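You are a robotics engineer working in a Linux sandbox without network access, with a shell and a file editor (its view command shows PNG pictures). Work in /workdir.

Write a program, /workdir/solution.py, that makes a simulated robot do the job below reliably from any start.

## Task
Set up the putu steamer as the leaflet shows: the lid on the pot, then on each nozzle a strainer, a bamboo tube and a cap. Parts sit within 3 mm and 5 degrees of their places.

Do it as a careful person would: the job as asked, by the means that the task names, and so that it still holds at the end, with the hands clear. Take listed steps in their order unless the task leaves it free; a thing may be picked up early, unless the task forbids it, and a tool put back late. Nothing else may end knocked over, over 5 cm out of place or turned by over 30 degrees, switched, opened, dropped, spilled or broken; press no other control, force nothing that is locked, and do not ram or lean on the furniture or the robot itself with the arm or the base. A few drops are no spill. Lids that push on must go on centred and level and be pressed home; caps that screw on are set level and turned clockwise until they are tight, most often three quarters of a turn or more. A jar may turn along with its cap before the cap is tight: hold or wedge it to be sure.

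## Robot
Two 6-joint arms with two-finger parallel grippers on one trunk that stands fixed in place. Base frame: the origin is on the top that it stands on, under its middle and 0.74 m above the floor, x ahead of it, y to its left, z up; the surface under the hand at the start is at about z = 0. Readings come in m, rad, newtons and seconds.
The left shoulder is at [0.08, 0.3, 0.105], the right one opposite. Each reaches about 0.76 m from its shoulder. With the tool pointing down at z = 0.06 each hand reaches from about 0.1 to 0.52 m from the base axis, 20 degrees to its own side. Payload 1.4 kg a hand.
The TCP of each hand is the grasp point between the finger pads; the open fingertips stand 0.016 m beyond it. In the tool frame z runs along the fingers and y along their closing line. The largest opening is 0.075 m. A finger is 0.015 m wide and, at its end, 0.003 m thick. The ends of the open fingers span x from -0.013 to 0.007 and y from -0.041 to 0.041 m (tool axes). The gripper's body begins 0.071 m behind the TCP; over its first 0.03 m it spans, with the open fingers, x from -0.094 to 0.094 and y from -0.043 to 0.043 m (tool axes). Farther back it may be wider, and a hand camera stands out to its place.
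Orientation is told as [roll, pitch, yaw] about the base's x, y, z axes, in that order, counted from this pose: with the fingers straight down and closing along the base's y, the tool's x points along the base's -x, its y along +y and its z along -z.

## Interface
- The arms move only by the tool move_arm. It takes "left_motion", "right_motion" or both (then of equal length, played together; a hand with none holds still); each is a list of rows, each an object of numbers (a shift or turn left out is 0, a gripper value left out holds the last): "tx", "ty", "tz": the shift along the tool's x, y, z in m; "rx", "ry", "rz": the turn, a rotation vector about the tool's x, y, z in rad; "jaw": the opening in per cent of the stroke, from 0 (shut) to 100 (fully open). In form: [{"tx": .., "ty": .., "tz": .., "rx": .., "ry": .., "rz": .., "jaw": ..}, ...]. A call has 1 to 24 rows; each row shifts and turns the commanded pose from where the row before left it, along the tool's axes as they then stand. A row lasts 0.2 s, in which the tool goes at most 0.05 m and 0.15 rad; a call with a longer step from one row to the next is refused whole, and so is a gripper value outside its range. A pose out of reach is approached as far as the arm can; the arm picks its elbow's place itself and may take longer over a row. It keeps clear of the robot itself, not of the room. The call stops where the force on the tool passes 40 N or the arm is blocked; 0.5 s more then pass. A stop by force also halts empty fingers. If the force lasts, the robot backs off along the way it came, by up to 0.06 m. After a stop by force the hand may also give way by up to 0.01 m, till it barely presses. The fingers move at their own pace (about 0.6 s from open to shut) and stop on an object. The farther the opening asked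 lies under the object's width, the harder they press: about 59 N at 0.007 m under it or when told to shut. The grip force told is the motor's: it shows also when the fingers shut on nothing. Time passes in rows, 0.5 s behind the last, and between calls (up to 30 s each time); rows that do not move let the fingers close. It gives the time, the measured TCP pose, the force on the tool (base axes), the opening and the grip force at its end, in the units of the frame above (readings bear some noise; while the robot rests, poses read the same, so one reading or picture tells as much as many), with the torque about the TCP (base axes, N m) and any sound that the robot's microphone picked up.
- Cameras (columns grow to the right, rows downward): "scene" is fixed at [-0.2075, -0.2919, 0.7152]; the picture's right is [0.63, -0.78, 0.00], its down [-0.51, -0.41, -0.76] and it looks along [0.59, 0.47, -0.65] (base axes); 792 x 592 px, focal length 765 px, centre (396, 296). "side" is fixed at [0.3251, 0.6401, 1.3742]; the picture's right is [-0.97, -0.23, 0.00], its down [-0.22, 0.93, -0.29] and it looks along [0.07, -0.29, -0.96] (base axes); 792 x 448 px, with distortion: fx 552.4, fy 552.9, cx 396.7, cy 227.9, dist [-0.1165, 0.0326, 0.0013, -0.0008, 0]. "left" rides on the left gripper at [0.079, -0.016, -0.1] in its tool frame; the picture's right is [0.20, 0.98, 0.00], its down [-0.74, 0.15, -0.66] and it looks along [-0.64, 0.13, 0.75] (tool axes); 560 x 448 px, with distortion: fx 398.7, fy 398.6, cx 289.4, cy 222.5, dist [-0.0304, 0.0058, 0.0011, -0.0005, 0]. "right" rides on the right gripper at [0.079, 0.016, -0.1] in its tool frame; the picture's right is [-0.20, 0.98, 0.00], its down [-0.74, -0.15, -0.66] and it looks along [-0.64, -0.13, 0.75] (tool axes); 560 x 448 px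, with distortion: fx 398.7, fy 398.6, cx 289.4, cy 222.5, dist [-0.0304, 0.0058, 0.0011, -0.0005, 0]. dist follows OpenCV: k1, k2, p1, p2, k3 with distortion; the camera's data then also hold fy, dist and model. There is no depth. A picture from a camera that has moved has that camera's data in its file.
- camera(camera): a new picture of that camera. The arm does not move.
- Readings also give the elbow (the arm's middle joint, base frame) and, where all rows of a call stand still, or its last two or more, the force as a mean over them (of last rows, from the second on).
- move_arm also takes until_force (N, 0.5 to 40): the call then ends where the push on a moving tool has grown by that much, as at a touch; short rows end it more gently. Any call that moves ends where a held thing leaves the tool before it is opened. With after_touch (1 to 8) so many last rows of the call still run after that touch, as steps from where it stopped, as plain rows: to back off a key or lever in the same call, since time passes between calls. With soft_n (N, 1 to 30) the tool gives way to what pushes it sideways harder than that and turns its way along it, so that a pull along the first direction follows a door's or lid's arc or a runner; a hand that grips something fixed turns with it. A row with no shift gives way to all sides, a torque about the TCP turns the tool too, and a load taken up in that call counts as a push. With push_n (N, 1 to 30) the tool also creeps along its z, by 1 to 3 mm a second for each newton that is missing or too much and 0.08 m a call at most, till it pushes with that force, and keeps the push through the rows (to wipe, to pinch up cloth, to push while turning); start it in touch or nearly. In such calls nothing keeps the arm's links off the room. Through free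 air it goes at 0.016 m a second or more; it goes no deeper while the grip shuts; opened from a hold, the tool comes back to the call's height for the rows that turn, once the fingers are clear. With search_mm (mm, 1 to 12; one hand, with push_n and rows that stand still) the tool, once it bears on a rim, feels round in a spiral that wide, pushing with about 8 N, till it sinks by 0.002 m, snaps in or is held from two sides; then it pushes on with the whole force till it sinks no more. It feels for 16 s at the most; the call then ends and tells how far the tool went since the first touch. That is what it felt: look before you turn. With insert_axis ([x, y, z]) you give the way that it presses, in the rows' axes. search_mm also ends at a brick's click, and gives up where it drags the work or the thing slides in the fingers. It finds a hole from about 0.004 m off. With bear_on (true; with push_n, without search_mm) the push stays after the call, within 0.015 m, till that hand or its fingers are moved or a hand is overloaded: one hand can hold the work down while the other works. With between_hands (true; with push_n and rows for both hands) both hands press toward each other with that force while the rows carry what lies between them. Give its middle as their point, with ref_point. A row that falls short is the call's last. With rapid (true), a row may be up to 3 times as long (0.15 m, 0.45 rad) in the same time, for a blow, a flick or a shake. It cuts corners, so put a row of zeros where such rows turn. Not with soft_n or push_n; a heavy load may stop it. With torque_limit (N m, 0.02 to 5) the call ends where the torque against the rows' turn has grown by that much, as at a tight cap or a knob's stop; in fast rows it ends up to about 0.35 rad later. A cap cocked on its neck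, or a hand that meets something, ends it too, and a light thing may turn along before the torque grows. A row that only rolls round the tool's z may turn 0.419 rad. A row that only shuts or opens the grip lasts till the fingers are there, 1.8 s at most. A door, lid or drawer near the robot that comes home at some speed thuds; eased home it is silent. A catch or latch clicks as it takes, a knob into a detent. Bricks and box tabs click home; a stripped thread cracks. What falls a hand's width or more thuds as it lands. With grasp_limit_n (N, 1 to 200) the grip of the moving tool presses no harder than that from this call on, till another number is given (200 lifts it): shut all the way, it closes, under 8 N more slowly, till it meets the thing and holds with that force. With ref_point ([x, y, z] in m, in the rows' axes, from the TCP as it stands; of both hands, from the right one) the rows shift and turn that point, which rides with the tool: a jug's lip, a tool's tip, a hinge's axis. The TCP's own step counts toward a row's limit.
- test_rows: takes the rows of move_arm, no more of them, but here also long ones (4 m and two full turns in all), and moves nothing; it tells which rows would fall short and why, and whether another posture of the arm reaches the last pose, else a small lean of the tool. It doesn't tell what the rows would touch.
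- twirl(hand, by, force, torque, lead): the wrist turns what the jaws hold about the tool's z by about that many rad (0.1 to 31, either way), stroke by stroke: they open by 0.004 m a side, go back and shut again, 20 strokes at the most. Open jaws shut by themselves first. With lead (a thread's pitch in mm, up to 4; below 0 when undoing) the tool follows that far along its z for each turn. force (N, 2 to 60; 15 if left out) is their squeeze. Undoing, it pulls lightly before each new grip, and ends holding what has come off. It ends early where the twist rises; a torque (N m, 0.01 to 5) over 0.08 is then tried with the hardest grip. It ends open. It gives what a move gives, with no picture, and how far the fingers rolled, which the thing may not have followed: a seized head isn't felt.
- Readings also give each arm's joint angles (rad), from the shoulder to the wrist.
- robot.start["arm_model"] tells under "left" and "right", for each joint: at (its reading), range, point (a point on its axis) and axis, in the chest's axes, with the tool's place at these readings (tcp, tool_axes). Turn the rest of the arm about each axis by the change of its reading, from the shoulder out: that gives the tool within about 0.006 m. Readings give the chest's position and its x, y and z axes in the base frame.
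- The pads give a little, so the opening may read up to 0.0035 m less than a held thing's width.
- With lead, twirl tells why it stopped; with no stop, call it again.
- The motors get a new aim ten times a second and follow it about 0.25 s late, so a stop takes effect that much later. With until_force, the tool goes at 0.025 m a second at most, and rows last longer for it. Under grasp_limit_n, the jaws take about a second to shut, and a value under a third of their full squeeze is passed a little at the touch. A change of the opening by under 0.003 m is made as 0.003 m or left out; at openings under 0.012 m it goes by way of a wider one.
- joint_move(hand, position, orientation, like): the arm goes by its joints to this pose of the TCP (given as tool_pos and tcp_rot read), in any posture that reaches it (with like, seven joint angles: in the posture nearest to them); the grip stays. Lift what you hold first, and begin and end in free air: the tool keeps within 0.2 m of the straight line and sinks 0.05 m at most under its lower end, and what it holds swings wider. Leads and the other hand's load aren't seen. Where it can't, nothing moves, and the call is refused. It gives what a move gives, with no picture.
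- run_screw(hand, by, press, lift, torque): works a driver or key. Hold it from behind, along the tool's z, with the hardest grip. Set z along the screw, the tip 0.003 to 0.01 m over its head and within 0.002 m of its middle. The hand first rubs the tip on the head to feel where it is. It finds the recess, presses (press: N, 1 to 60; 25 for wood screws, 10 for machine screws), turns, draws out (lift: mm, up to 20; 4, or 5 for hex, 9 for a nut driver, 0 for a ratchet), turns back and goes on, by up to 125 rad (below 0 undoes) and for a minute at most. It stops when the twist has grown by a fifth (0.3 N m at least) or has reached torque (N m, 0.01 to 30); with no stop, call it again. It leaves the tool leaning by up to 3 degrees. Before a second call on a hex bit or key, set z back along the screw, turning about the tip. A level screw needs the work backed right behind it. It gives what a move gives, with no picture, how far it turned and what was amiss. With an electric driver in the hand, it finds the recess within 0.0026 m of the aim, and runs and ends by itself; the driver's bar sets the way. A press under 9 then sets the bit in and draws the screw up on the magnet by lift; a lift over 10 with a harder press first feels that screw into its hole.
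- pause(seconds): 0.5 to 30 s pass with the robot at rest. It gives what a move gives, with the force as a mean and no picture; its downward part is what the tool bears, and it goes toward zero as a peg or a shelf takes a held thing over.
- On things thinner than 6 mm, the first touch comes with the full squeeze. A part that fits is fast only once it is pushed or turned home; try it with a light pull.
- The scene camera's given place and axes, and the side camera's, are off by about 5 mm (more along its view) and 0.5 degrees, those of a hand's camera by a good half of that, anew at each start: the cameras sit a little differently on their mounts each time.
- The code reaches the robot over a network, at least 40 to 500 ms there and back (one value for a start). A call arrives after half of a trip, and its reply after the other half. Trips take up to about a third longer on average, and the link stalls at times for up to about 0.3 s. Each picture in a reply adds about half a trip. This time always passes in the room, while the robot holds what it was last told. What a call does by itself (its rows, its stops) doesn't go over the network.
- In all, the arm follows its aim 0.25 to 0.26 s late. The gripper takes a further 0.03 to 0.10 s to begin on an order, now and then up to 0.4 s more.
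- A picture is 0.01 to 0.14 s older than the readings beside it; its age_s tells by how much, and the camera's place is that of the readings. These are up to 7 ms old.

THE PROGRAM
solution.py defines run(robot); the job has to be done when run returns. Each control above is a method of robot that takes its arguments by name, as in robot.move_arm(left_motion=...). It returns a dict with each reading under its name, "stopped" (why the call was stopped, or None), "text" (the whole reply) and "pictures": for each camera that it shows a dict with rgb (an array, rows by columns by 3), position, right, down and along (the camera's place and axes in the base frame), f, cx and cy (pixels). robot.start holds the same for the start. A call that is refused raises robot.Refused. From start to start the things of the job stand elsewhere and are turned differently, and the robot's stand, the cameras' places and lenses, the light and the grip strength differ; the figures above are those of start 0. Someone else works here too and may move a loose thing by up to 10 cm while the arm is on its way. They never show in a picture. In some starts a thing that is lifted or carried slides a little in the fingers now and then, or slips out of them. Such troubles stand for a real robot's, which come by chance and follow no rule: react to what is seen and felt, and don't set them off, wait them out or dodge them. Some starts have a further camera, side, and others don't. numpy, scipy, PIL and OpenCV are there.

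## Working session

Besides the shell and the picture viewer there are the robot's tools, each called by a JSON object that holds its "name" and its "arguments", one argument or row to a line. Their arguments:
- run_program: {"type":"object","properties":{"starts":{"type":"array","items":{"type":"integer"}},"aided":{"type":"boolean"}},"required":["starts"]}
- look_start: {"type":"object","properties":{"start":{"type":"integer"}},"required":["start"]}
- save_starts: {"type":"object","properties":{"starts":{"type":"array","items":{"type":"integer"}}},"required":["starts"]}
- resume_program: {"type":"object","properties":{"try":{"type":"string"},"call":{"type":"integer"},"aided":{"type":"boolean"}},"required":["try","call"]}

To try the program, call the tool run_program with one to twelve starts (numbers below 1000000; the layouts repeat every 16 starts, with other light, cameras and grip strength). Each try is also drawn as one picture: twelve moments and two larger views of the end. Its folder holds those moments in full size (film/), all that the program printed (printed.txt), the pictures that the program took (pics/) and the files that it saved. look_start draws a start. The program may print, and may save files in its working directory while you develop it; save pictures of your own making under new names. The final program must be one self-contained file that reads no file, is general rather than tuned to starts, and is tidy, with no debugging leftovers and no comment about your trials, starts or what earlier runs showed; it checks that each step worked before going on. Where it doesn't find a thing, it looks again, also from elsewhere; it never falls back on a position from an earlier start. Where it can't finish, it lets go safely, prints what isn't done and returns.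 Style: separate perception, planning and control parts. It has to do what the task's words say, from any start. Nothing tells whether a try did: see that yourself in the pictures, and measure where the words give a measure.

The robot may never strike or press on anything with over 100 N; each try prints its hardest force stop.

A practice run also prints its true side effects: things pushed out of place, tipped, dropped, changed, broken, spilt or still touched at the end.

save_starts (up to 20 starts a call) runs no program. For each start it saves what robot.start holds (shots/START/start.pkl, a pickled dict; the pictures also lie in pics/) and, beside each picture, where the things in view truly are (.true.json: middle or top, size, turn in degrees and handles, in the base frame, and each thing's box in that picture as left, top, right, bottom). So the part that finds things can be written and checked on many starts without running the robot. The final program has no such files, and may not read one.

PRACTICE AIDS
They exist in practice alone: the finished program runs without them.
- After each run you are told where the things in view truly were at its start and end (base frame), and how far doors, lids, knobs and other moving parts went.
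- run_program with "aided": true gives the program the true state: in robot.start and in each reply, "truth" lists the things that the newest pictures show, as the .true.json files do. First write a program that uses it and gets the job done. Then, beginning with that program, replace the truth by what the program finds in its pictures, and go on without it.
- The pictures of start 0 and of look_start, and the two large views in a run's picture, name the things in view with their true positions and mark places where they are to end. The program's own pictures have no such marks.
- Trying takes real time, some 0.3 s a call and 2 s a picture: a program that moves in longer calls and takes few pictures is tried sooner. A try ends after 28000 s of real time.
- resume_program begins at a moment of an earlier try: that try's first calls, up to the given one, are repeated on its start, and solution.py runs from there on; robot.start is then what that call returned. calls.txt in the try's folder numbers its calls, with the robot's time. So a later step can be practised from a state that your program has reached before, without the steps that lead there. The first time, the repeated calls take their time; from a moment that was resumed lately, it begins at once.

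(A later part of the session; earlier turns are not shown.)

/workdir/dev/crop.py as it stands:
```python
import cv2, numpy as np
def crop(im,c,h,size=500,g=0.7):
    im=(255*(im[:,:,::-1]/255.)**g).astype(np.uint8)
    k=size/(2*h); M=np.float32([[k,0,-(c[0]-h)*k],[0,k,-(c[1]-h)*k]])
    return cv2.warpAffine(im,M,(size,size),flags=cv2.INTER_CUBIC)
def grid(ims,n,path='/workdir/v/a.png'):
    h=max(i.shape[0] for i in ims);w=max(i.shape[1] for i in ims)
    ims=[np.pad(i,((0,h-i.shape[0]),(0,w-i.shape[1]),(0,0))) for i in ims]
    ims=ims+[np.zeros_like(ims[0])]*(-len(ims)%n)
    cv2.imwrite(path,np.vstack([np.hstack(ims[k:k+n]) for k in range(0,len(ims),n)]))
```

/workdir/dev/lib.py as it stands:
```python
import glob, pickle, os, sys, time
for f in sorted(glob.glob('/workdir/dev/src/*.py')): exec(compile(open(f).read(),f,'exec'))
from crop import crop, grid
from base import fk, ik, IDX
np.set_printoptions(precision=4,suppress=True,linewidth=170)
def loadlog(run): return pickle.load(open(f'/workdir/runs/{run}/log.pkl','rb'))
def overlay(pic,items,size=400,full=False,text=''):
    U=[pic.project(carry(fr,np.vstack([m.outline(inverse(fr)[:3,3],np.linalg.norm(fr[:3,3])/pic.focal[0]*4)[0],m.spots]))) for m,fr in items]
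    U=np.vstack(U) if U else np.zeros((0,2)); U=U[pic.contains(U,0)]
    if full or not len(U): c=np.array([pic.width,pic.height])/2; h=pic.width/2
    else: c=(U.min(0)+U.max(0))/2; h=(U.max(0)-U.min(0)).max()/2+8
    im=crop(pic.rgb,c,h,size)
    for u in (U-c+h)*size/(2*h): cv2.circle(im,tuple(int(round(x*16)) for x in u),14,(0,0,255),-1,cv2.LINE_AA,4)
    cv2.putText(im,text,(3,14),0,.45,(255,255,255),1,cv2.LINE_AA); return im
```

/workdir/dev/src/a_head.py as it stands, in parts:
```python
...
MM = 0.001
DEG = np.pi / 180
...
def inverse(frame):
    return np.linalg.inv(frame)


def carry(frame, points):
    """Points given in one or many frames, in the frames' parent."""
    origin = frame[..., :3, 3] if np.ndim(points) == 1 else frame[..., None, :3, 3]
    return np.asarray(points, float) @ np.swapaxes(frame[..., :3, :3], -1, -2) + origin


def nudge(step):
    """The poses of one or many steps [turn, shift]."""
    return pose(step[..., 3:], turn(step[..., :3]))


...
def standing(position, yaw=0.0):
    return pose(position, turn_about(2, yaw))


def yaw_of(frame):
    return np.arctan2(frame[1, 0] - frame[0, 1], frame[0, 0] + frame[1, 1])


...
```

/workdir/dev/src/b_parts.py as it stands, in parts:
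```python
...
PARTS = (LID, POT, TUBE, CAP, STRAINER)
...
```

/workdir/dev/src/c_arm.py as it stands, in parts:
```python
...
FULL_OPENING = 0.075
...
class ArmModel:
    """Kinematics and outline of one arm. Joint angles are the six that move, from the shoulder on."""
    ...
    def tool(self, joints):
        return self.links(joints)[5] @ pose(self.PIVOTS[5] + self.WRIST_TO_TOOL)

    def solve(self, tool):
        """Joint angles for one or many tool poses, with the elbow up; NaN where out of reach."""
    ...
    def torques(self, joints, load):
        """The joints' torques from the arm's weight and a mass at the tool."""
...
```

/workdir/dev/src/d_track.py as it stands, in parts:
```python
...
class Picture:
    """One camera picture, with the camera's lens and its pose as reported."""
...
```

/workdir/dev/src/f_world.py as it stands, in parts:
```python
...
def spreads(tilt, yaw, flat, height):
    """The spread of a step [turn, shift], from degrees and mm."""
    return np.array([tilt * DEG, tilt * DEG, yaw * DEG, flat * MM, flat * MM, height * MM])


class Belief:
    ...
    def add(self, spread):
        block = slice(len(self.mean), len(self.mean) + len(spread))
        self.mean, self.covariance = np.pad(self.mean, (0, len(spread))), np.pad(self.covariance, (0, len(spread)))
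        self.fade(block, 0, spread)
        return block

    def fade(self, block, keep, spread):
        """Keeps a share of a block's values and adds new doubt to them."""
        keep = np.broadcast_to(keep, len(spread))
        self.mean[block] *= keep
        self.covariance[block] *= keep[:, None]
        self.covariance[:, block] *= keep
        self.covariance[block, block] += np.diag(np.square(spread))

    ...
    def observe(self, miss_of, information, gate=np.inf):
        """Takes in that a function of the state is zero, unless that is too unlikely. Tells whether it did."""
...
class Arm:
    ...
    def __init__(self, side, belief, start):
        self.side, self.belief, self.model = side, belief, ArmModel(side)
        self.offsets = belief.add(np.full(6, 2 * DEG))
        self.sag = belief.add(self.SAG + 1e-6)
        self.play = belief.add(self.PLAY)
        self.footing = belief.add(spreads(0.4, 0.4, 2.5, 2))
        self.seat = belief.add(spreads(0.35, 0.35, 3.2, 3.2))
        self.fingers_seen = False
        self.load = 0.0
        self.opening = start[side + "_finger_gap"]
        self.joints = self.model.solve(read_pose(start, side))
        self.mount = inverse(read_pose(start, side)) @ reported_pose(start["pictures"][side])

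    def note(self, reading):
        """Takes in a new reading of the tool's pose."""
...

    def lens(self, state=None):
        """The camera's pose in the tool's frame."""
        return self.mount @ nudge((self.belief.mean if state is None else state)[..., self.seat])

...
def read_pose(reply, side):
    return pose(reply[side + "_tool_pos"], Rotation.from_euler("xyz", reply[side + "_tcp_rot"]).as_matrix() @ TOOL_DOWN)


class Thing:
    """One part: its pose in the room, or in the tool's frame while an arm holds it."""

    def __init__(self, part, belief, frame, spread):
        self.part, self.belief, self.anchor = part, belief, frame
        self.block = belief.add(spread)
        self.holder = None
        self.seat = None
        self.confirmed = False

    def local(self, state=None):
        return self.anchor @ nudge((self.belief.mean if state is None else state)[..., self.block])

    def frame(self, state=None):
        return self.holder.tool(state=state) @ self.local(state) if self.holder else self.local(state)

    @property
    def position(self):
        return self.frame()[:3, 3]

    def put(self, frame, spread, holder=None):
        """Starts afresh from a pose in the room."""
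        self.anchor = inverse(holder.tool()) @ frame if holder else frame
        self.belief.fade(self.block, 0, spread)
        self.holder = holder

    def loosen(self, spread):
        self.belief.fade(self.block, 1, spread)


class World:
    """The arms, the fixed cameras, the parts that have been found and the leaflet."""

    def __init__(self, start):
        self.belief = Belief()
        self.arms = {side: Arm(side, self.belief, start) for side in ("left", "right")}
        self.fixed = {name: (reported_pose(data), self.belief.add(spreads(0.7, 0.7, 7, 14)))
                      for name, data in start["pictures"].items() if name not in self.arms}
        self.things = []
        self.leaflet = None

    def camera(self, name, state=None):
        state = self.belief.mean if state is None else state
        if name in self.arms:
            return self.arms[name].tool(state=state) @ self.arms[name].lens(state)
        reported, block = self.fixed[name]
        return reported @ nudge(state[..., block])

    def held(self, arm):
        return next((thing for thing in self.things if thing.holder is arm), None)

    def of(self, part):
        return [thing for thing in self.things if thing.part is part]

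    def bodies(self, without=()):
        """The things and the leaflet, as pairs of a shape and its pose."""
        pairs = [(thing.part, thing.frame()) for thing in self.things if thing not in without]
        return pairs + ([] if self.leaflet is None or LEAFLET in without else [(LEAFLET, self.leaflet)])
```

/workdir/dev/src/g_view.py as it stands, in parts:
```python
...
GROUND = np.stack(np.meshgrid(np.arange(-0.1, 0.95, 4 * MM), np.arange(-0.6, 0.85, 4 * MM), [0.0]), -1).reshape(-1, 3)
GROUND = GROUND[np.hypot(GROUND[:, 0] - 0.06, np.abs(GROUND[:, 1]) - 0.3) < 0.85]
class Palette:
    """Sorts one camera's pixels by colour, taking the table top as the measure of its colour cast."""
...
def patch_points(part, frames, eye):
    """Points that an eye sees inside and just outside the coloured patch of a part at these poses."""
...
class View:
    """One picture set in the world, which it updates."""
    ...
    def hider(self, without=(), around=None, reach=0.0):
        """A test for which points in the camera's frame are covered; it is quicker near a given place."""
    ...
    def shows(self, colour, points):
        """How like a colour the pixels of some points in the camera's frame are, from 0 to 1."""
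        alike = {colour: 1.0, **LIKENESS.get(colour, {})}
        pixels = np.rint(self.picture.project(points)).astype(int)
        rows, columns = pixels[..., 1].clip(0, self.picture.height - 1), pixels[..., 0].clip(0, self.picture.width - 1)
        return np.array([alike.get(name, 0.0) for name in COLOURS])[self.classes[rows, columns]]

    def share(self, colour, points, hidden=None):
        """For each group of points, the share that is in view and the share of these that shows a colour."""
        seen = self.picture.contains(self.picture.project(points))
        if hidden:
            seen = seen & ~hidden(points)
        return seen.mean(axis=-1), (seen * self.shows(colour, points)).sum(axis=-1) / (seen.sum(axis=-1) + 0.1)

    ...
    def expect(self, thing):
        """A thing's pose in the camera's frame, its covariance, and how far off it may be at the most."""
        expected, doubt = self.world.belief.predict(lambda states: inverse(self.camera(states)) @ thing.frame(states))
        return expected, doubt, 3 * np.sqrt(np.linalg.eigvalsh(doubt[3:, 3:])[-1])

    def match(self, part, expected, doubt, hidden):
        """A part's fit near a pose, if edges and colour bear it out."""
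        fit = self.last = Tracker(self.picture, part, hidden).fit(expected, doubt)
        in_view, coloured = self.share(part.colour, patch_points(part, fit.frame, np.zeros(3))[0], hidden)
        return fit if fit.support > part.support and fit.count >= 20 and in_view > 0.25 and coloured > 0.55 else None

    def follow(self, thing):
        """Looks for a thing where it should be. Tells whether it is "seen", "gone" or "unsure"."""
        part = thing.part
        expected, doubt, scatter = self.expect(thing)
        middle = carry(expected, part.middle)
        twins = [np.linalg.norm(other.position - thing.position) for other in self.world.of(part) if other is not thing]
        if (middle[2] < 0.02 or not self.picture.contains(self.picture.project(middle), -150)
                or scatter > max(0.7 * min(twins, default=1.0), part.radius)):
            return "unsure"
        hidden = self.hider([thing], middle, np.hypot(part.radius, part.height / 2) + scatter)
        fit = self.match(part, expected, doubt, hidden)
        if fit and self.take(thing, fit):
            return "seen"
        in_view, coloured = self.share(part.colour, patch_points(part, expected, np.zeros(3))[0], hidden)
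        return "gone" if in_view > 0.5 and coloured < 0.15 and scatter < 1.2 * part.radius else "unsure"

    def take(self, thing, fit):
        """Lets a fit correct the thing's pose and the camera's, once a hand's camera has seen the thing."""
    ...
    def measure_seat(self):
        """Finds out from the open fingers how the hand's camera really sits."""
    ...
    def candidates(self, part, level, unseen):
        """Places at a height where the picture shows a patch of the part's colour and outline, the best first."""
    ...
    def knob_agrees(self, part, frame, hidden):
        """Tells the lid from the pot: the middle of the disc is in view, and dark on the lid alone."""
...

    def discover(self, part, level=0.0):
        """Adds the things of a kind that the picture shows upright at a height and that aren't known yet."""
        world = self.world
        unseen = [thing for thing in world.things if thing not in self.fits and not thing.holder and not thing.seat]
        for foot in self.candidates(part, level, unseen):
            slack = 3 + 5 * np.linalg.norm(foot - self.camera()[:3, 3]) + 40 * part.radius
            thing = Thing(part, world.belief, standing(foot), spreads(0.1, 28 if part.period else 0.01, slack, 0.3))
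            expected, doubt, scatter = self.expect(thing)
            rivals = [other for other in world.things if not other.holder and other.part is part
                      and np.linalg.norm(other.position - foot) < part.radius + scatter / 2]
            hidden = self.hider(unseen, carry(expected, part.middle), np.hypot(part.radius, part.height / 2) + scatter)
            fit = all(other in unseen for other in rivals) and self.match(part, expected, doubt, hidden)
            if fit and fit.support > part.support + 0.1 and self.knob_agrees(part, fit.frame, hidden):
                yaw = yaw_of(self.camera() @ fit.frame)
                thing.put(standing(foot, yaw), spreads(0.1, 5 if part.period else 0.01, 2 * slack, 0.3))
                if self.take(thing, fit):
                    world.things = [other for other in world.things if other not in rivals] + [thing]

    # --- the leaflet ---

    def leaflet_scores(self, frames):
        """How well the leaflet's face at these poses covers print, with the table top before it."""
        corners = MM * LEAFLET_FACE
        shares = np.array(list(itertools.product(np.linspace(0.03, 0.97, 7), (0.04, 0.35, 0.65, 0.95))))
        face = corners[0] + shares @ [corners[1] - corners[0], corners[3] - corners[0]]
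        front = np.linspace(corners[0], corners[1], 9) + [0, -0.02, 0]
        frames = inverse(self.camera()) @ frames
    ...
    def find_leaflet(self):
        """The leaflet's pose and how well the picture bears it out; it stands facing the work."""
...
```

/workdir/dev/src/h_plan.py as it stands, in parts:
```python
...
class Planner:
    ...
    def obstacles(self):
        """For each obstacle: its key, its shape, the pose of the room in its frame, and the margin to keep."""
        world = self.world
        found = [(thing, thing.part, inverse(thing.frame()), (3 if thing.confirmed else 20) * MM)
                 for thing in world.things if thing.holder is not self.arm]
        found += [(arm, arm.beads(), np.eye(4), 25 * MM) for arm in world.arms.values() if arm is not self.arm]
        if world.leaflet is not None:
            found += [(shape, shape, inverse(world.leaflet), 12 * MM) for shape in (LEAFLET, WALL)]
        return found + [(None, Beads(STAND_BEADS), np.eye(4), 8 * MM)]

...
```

```bash
cd /workdir/dev; cat > t8.py <<'E'
from lib import *
m=ArmModel('left')
for run in ('003_start0','004_start0','005_start0'):
  try: log=loadlog(run)
  except Exception as e: print(run,e); continue
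  for tag,r,k in log[1:]:
    if 'q' in k and .02<r['left_finger_gap']<.026:
        q=k['q']; j=m.solve(read_pose(r,'left')); tq=m.torques(j,.45)-m.torques(j,0)
        print(run,f"{tag:10s}",'err',(j-q).round(3),'tq',tq.round(2),'mm',((m.tool(j)-m.tool(q))[:3,3]*1e3).round(1),r['left_wrist_force'],r['stopped'])
E
python t8.py | cut -c1-200
```

```text
003_start0 lift       err [ 0.001  0.033  0.027  0.038  0.002 -0.   ] tq [ 0.    2.29  1.64  0.53 -0.01  0.01] mm [-10.6   0.  -32.7] [-4.1, 0.4, -6.1] None
003_start0 r1         err [-0.081  0.747 -0.402 -0.685  0.929  1.106] tq [ 0.    2.29  1.64  0.53 -0.01  0.01] mm [ 289.6  129.4 -137.6] [0.0, -0.4, -5.8] None
003_start0 up         err [-0.001  0.02   0.021  0.054  0.002 -0.003] tq [ 0.    1.29  1.67  0.58 -0.    0.01] mm [-10.5   4.2 -21.5] [0.9, -0.2, -4.0] None
004_start0 lift       err [ 0.002  0.039  0.026  0.04  -0.    -0.001] tq [ 0.    2.26  1.63  0.53 -0.01  0.01] mm [-10.8  -0.9 -35.3] [-5.2, -0.1, -6.6] None
004_start0 r1         err [-0.08   0.711 -0.337 -0.708  0.926  1.105] tq [ 0.    2.26  1.63  0.53 -0.01  0.01] mm [ 281.   128.5 -140.7] [-1.3, 0.9, -5.6] None
004_start0 up         err [-0.     0.011  0.012  0.066  0.001  0.014] tq [0.   1.28 1.63 0.59 0.   0.  ] mm [-12.3   3.6 -17.1] [0.4, 0.2, -3.3] None
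004_start0 show       err [0.001 0.009 0.029 0.04  0.007 0.008] tq [0.   1.52 1.64 0.61 0.13 0.  ] mm [ -5.9   6.1 -20.2] [-0.5, 0.6, -6.1] None
004_start0 show       err [ 0.002  0.029  0.01   0.079  0.024 -0.007] tq [0.   1.51 1.77 0.71 0.14 0.  ] mm [ -3.7   7.3 -28.3] [-2.1, 0.3, -5.7] None
004_start0 show       err [ 0.005  0.026  0.015  0.096  0.026 -0.008] tq [ 0.    1.49  1.98  0.87  0.1  -0.  ] mm [ -1.2   3.8 -35.9] [2.3, -1.1, -2.3] None
004_start0 up         err [-0.     0.01   0.03   0.056  0.014 -0.007] tq [ 0.    1.28  1.63  0.58 -0.01  0.01] mm [-11.6   6.7 -22.3] [-1.4, 1.2, -7.6] None
004_start0 hi         err [-0.001  0.039  0.041  0.029 -0.001 -0.004] tq [ 0.    2.26  1.63  0.52 -0.01  0.01] mm [-11.1   0.7 -39.3] [-4.8, 0.7, -7.0] None
004_start0 pre        err [-0.001  0.012  0.021  0.037  0.004 -0.001] tq [ 0.    2.25  1.51  0.41 -0.01  0.01] mm [-14.5   1.1 -17.7] [-3.4, 0.3, -4.3] None
004_start0 down       err [-0.004 -0.002 -0.047  0.11   0.007 -0.001] tq [ 0.    2.26  1.52  0.42 -0.02  0.01] mm [-11.9   3.5   6.2] [-3.7, -0.2, 0.0] stopped in row 4 (left hand): the force on the t
```

```bash
cd /workdir/dev; python - <<'E'
import re
def sub(f,a,b,n=1):
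    s=open(f).read(); assert s.count(a)>=1,(f,a); open(f,'w').write(s.replace(a,b) if n==0 else s.replace(a,b,n))
f='src/f_world.py'
s=open(f).read()
i=s.index('class Thing:'); j=s.index('class World:')
s=s[:i]+'''class Thing:
    """One part: its pose in the room, or in the frame of the arm or the thing that carries it."""

    def __init__(self, part, belief, frame, spread, block=None):
        self.part, self.belief = part, belief
        self.block = block or belief.add(spread)
        self.confirmed = False
        self.misses = 0
        self.seat = None
        self.put(frame, spread)

    def put(self, frame, spread, carrier=None):
        """Starts afresh from a pose in the room."""
        self.anchor = inverse(carrier.frame()) @ frame if carrier else frame
        self.belief.fade(self.block, 0, spread)
        self.carrier = carrier

    def local(self, state=None):
        return self.anchor @ nudge((self.belief.mean if state is None else state)[..., self.block])

    def frame(self, state=None):
        return self.carrier.frame(state) @ self.local(state) if self.carrier else self.local(state)

    @property
    def position(self):
        return self.frame()[:3, 3]

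    def loosen(self, spread):
        self.belief.fade(self.block, 1, spread)

    def level(self, height):
        """Takes in that the thing stands upright at a height on what carries it."""
        def miss(states):
            local = self.local(states)
            return local[..., 2, [0, 1, 3]] - [0, 0, height]

        self.belief.observe(miss, np.diag(1 / np.square([0.15 * DEG, 0.15 * DEG, 0.3 * MM])))


'''+s[j:]
s=s.replace('''    def lens(self, state=None):''','''    def frame(self, state=None):
        return self.tool(state=state)

    def lens(self, state=None):''')
s=s.replace("if thing.holder is arm), None)","if thing.carrier is arm), None)")
s=s.replace('''        self.things = []
''','''        self.scratch = self.belief.add(np.zeros(6))
        self.things = []
''')
s=s.replace('''    def bodies(self''','''    def loose(self, part):
        return [thing for thing in self.of(part) if not thing.carrier]

    def forget(self, thing):
        """Drops a thing, and all that it carries."""
        self.things = [other for other in self.things if other is not thing]
        for other in [other for other in self.things if other.carrier is thing]:
            self.forget(other)

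    def bodies(self''')
open(f,'w').write(s)

f='src/g_view.py'
sub(f,'''        """Looks for a thing where it should be. Tells whether it is "seen", "gone" or "unsure"."""''','''        """Looks for a thing where it should be. Tells whether it is "seen", "gone", "missed" or "hidden"."""''')
sub(f,'''part.radius)):
            return "unsure"''','''part.radius)):
            return "hidden"''')
sub(f,'''        return "gone" if in_view > 0.5 and coloured < 0.15 and scatter < 1.2 * part.radius else "unsure"''','''        if in_view > 0.5 and coloured < 0.15 and scatter < 1.2 * part.radius:
            return "gone"
        return "missed" if in_view > 0.75 and middle[2] < 0.45 else "hidden"''')
sub(f,'''        hidden = self.hider([thing], middle, np.hypot(part.radius, part.height / 2) + scatter)
        fit''','''        hidden = self.hider([thing], middle, np.hypot(part.radius, part.height / 2) + scatter)
        if self.share(part.colour, patch_points(part, expected, np.zeros(3))[0], hidden)[0] < 0.15:
            return "hidden"
        fit''')
s=open(f).read()
i=s.index('    def discover('); j=s.index('    # --- the leaflet')
s=s[:i]+'''    def discover(self, part, level=0.0):
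        """Adds the things of a kind that the picture shows upright at a height and that aren't known yet."""
        world = self.world
        unseen = [thing for thing in world.things if thing not in self.fits and not thing.carrier]
        for foot in self.candidates(part, level, unseen):
            slack = 3 + 5 * np.linalg.norm(foot - self.camera()[:3, 3]) + 40 * part.radius
            spread = spreads(0.1, 28 if part.period else 0.01, slack, 0.3)
            expected, doubt, scatter = self.expect(Thing(part, world.belief, standing(foot), spread, world.scratch))
            rivals = [other for other in world.of(part)
                      if np.linalg.norm(other.position - foot) < part.radius + scatter / 2]
            hidden = self.hider(unseen, carry(expected, part.middle), np.hypot(part.radius, part.height / 2) + scatter)
            fit = all(other in unseen for other in rivals) and self.match(part, expected, doubt, hidden)
            if not fit or fit.support < part.support + 0.1 or not self.knob_agrees(part, fit.frame, hidden):
                continue
            if not self.arm and any(other.confirmed and not other.misses for other in rivals):
                for other in rivals:
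                    other.misses += 1
                continue
            spread = spreads(0.1, 5 if part.period else 0.01, 50 if self.arm else 2 * slack, 0.3)
            thing = Thing(part, world.belief, standing(foot, yaw_of(self.camera() @ fit.frame)), spread)
            if self.take(thing, fit):
                world.things = [other for other in world.things if other not in rivals] + [thing]

'''+s[j:]
open(f,'w').write(s)

f='src/h_plan.py'
sub(f,"thing.holder is not self.arm","thing.carrier is not self.arm")
E
cat > src/g_wsight.py <<'E'


SEARCH_GRID = GROUND[(np.rint(GROUND[:, :2] / (4 * MM)) % 8 == 0).all(axis=1) & (GROUND[:, 0] > 0.05)] + [0, 0, 0.01]


class Sight:
    """Takes pictures and keeps the world up to date with them."""

    def __init__(self, robot, world):
        self.robot, self.world = robot, world
        self.palettes = {name: Palette() for name in robot.start["pictures"]}
        self.leaflet_merit = 0.0
        self.promise = np.zeros(len(SEARCH_GRID))
        self.suspect([0.4, 0.1, 0], 0.3)

    def suspect(self, place, reach):
        """Marks the table around a place as worth searching."""
        self.promise += np.exp(-0.5 * (np.linalg.norm(SEARCH_GRID - place, axis=1) / reach) ** 2) / reach ** 2

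    def look(self, name, data=None):
        """Takes in a camera's picture, a new one unless it is given. Returns the things that it shows."""
        world, arm = self.world, self.world.arms.get(name)
        picture = Picture(data or self.robot.camera(camera=name)["pictures"][name])
        if arm:
            arm.note(picture.reported @ inverse(arm.mount))
        view = View(world, name, picture, self.palettes[name])
        if arm and not arm.fingers_seen and arm.opening > FULL_OPENING - 1 * MM:
            view.measure_seat()
        if not arm and self.leaflet_merit < 0.7:
            frame, merit = view.find_leaflet()
            if merit > max(self.leaflet_merit, 0.5):
                world.leaflet, self.leaflet_merit = frame, merit
        for thing in sorted(world.things, key=lambda thing: PARTS.index(thing.part)):
            self.update(view, thing)
        for part in PARTS:
            if not self.knows_all(part):
                view.discover(part)
            self.weed(part, view)
        ground = carry(inverse(view.camera()), SEARCH_GRID)
        self.promise *= 1 - (0.8 if arm else 0.2) * view.share("table", ground[:, None], view.hider())[0] * (
            np.linalg.norm(ground, axis=1) < (0.5 if arm else 2))
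        return list(view.fits)

    def look_round(self):
        """Looks through all fixed cameras."""
        return [thing for name in self.world.fixed for thing in self.look(name)]

    def update(self, view, thing):
        verdict = view.follow(thing)
        if verdict == "seen" and (view.arm or not thing.carrier):
            thing.misses = 0
        elif verdict in ("missed", "gone"):
            thing.misses += 1
            if not thing.carrier and (verdict == "gone" or thing.misses > 3):
                self.lose(thing)

    def lose(self, thing):
        self.suspect(thing.position * [1, 1, 0], 0.1)
        self.world.forget(thing)

    def knows_all(self, part):
        sure = [thing for thing in self.world.of(part) if thing.carrier or thing.confirmed and not thing.misses]
        return len(sure) >= part.count

    def weed(self, part, view):
        """Drops the sightings of a kind of part that are ruled out by surer ones."""
        sure = [thing for thing in self.world.of(part) if thing.carrier or thing.confirmed and thing in view.fits]
        for thing in self.world.loose(part):
            if thing not in sure and (len(sure) >= part.count or not thing.confirmed and self.knows_all(part)):
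                self.world.forget(thing)
E
grep -n "holder" src/*.py
```

```text
(no output)
```

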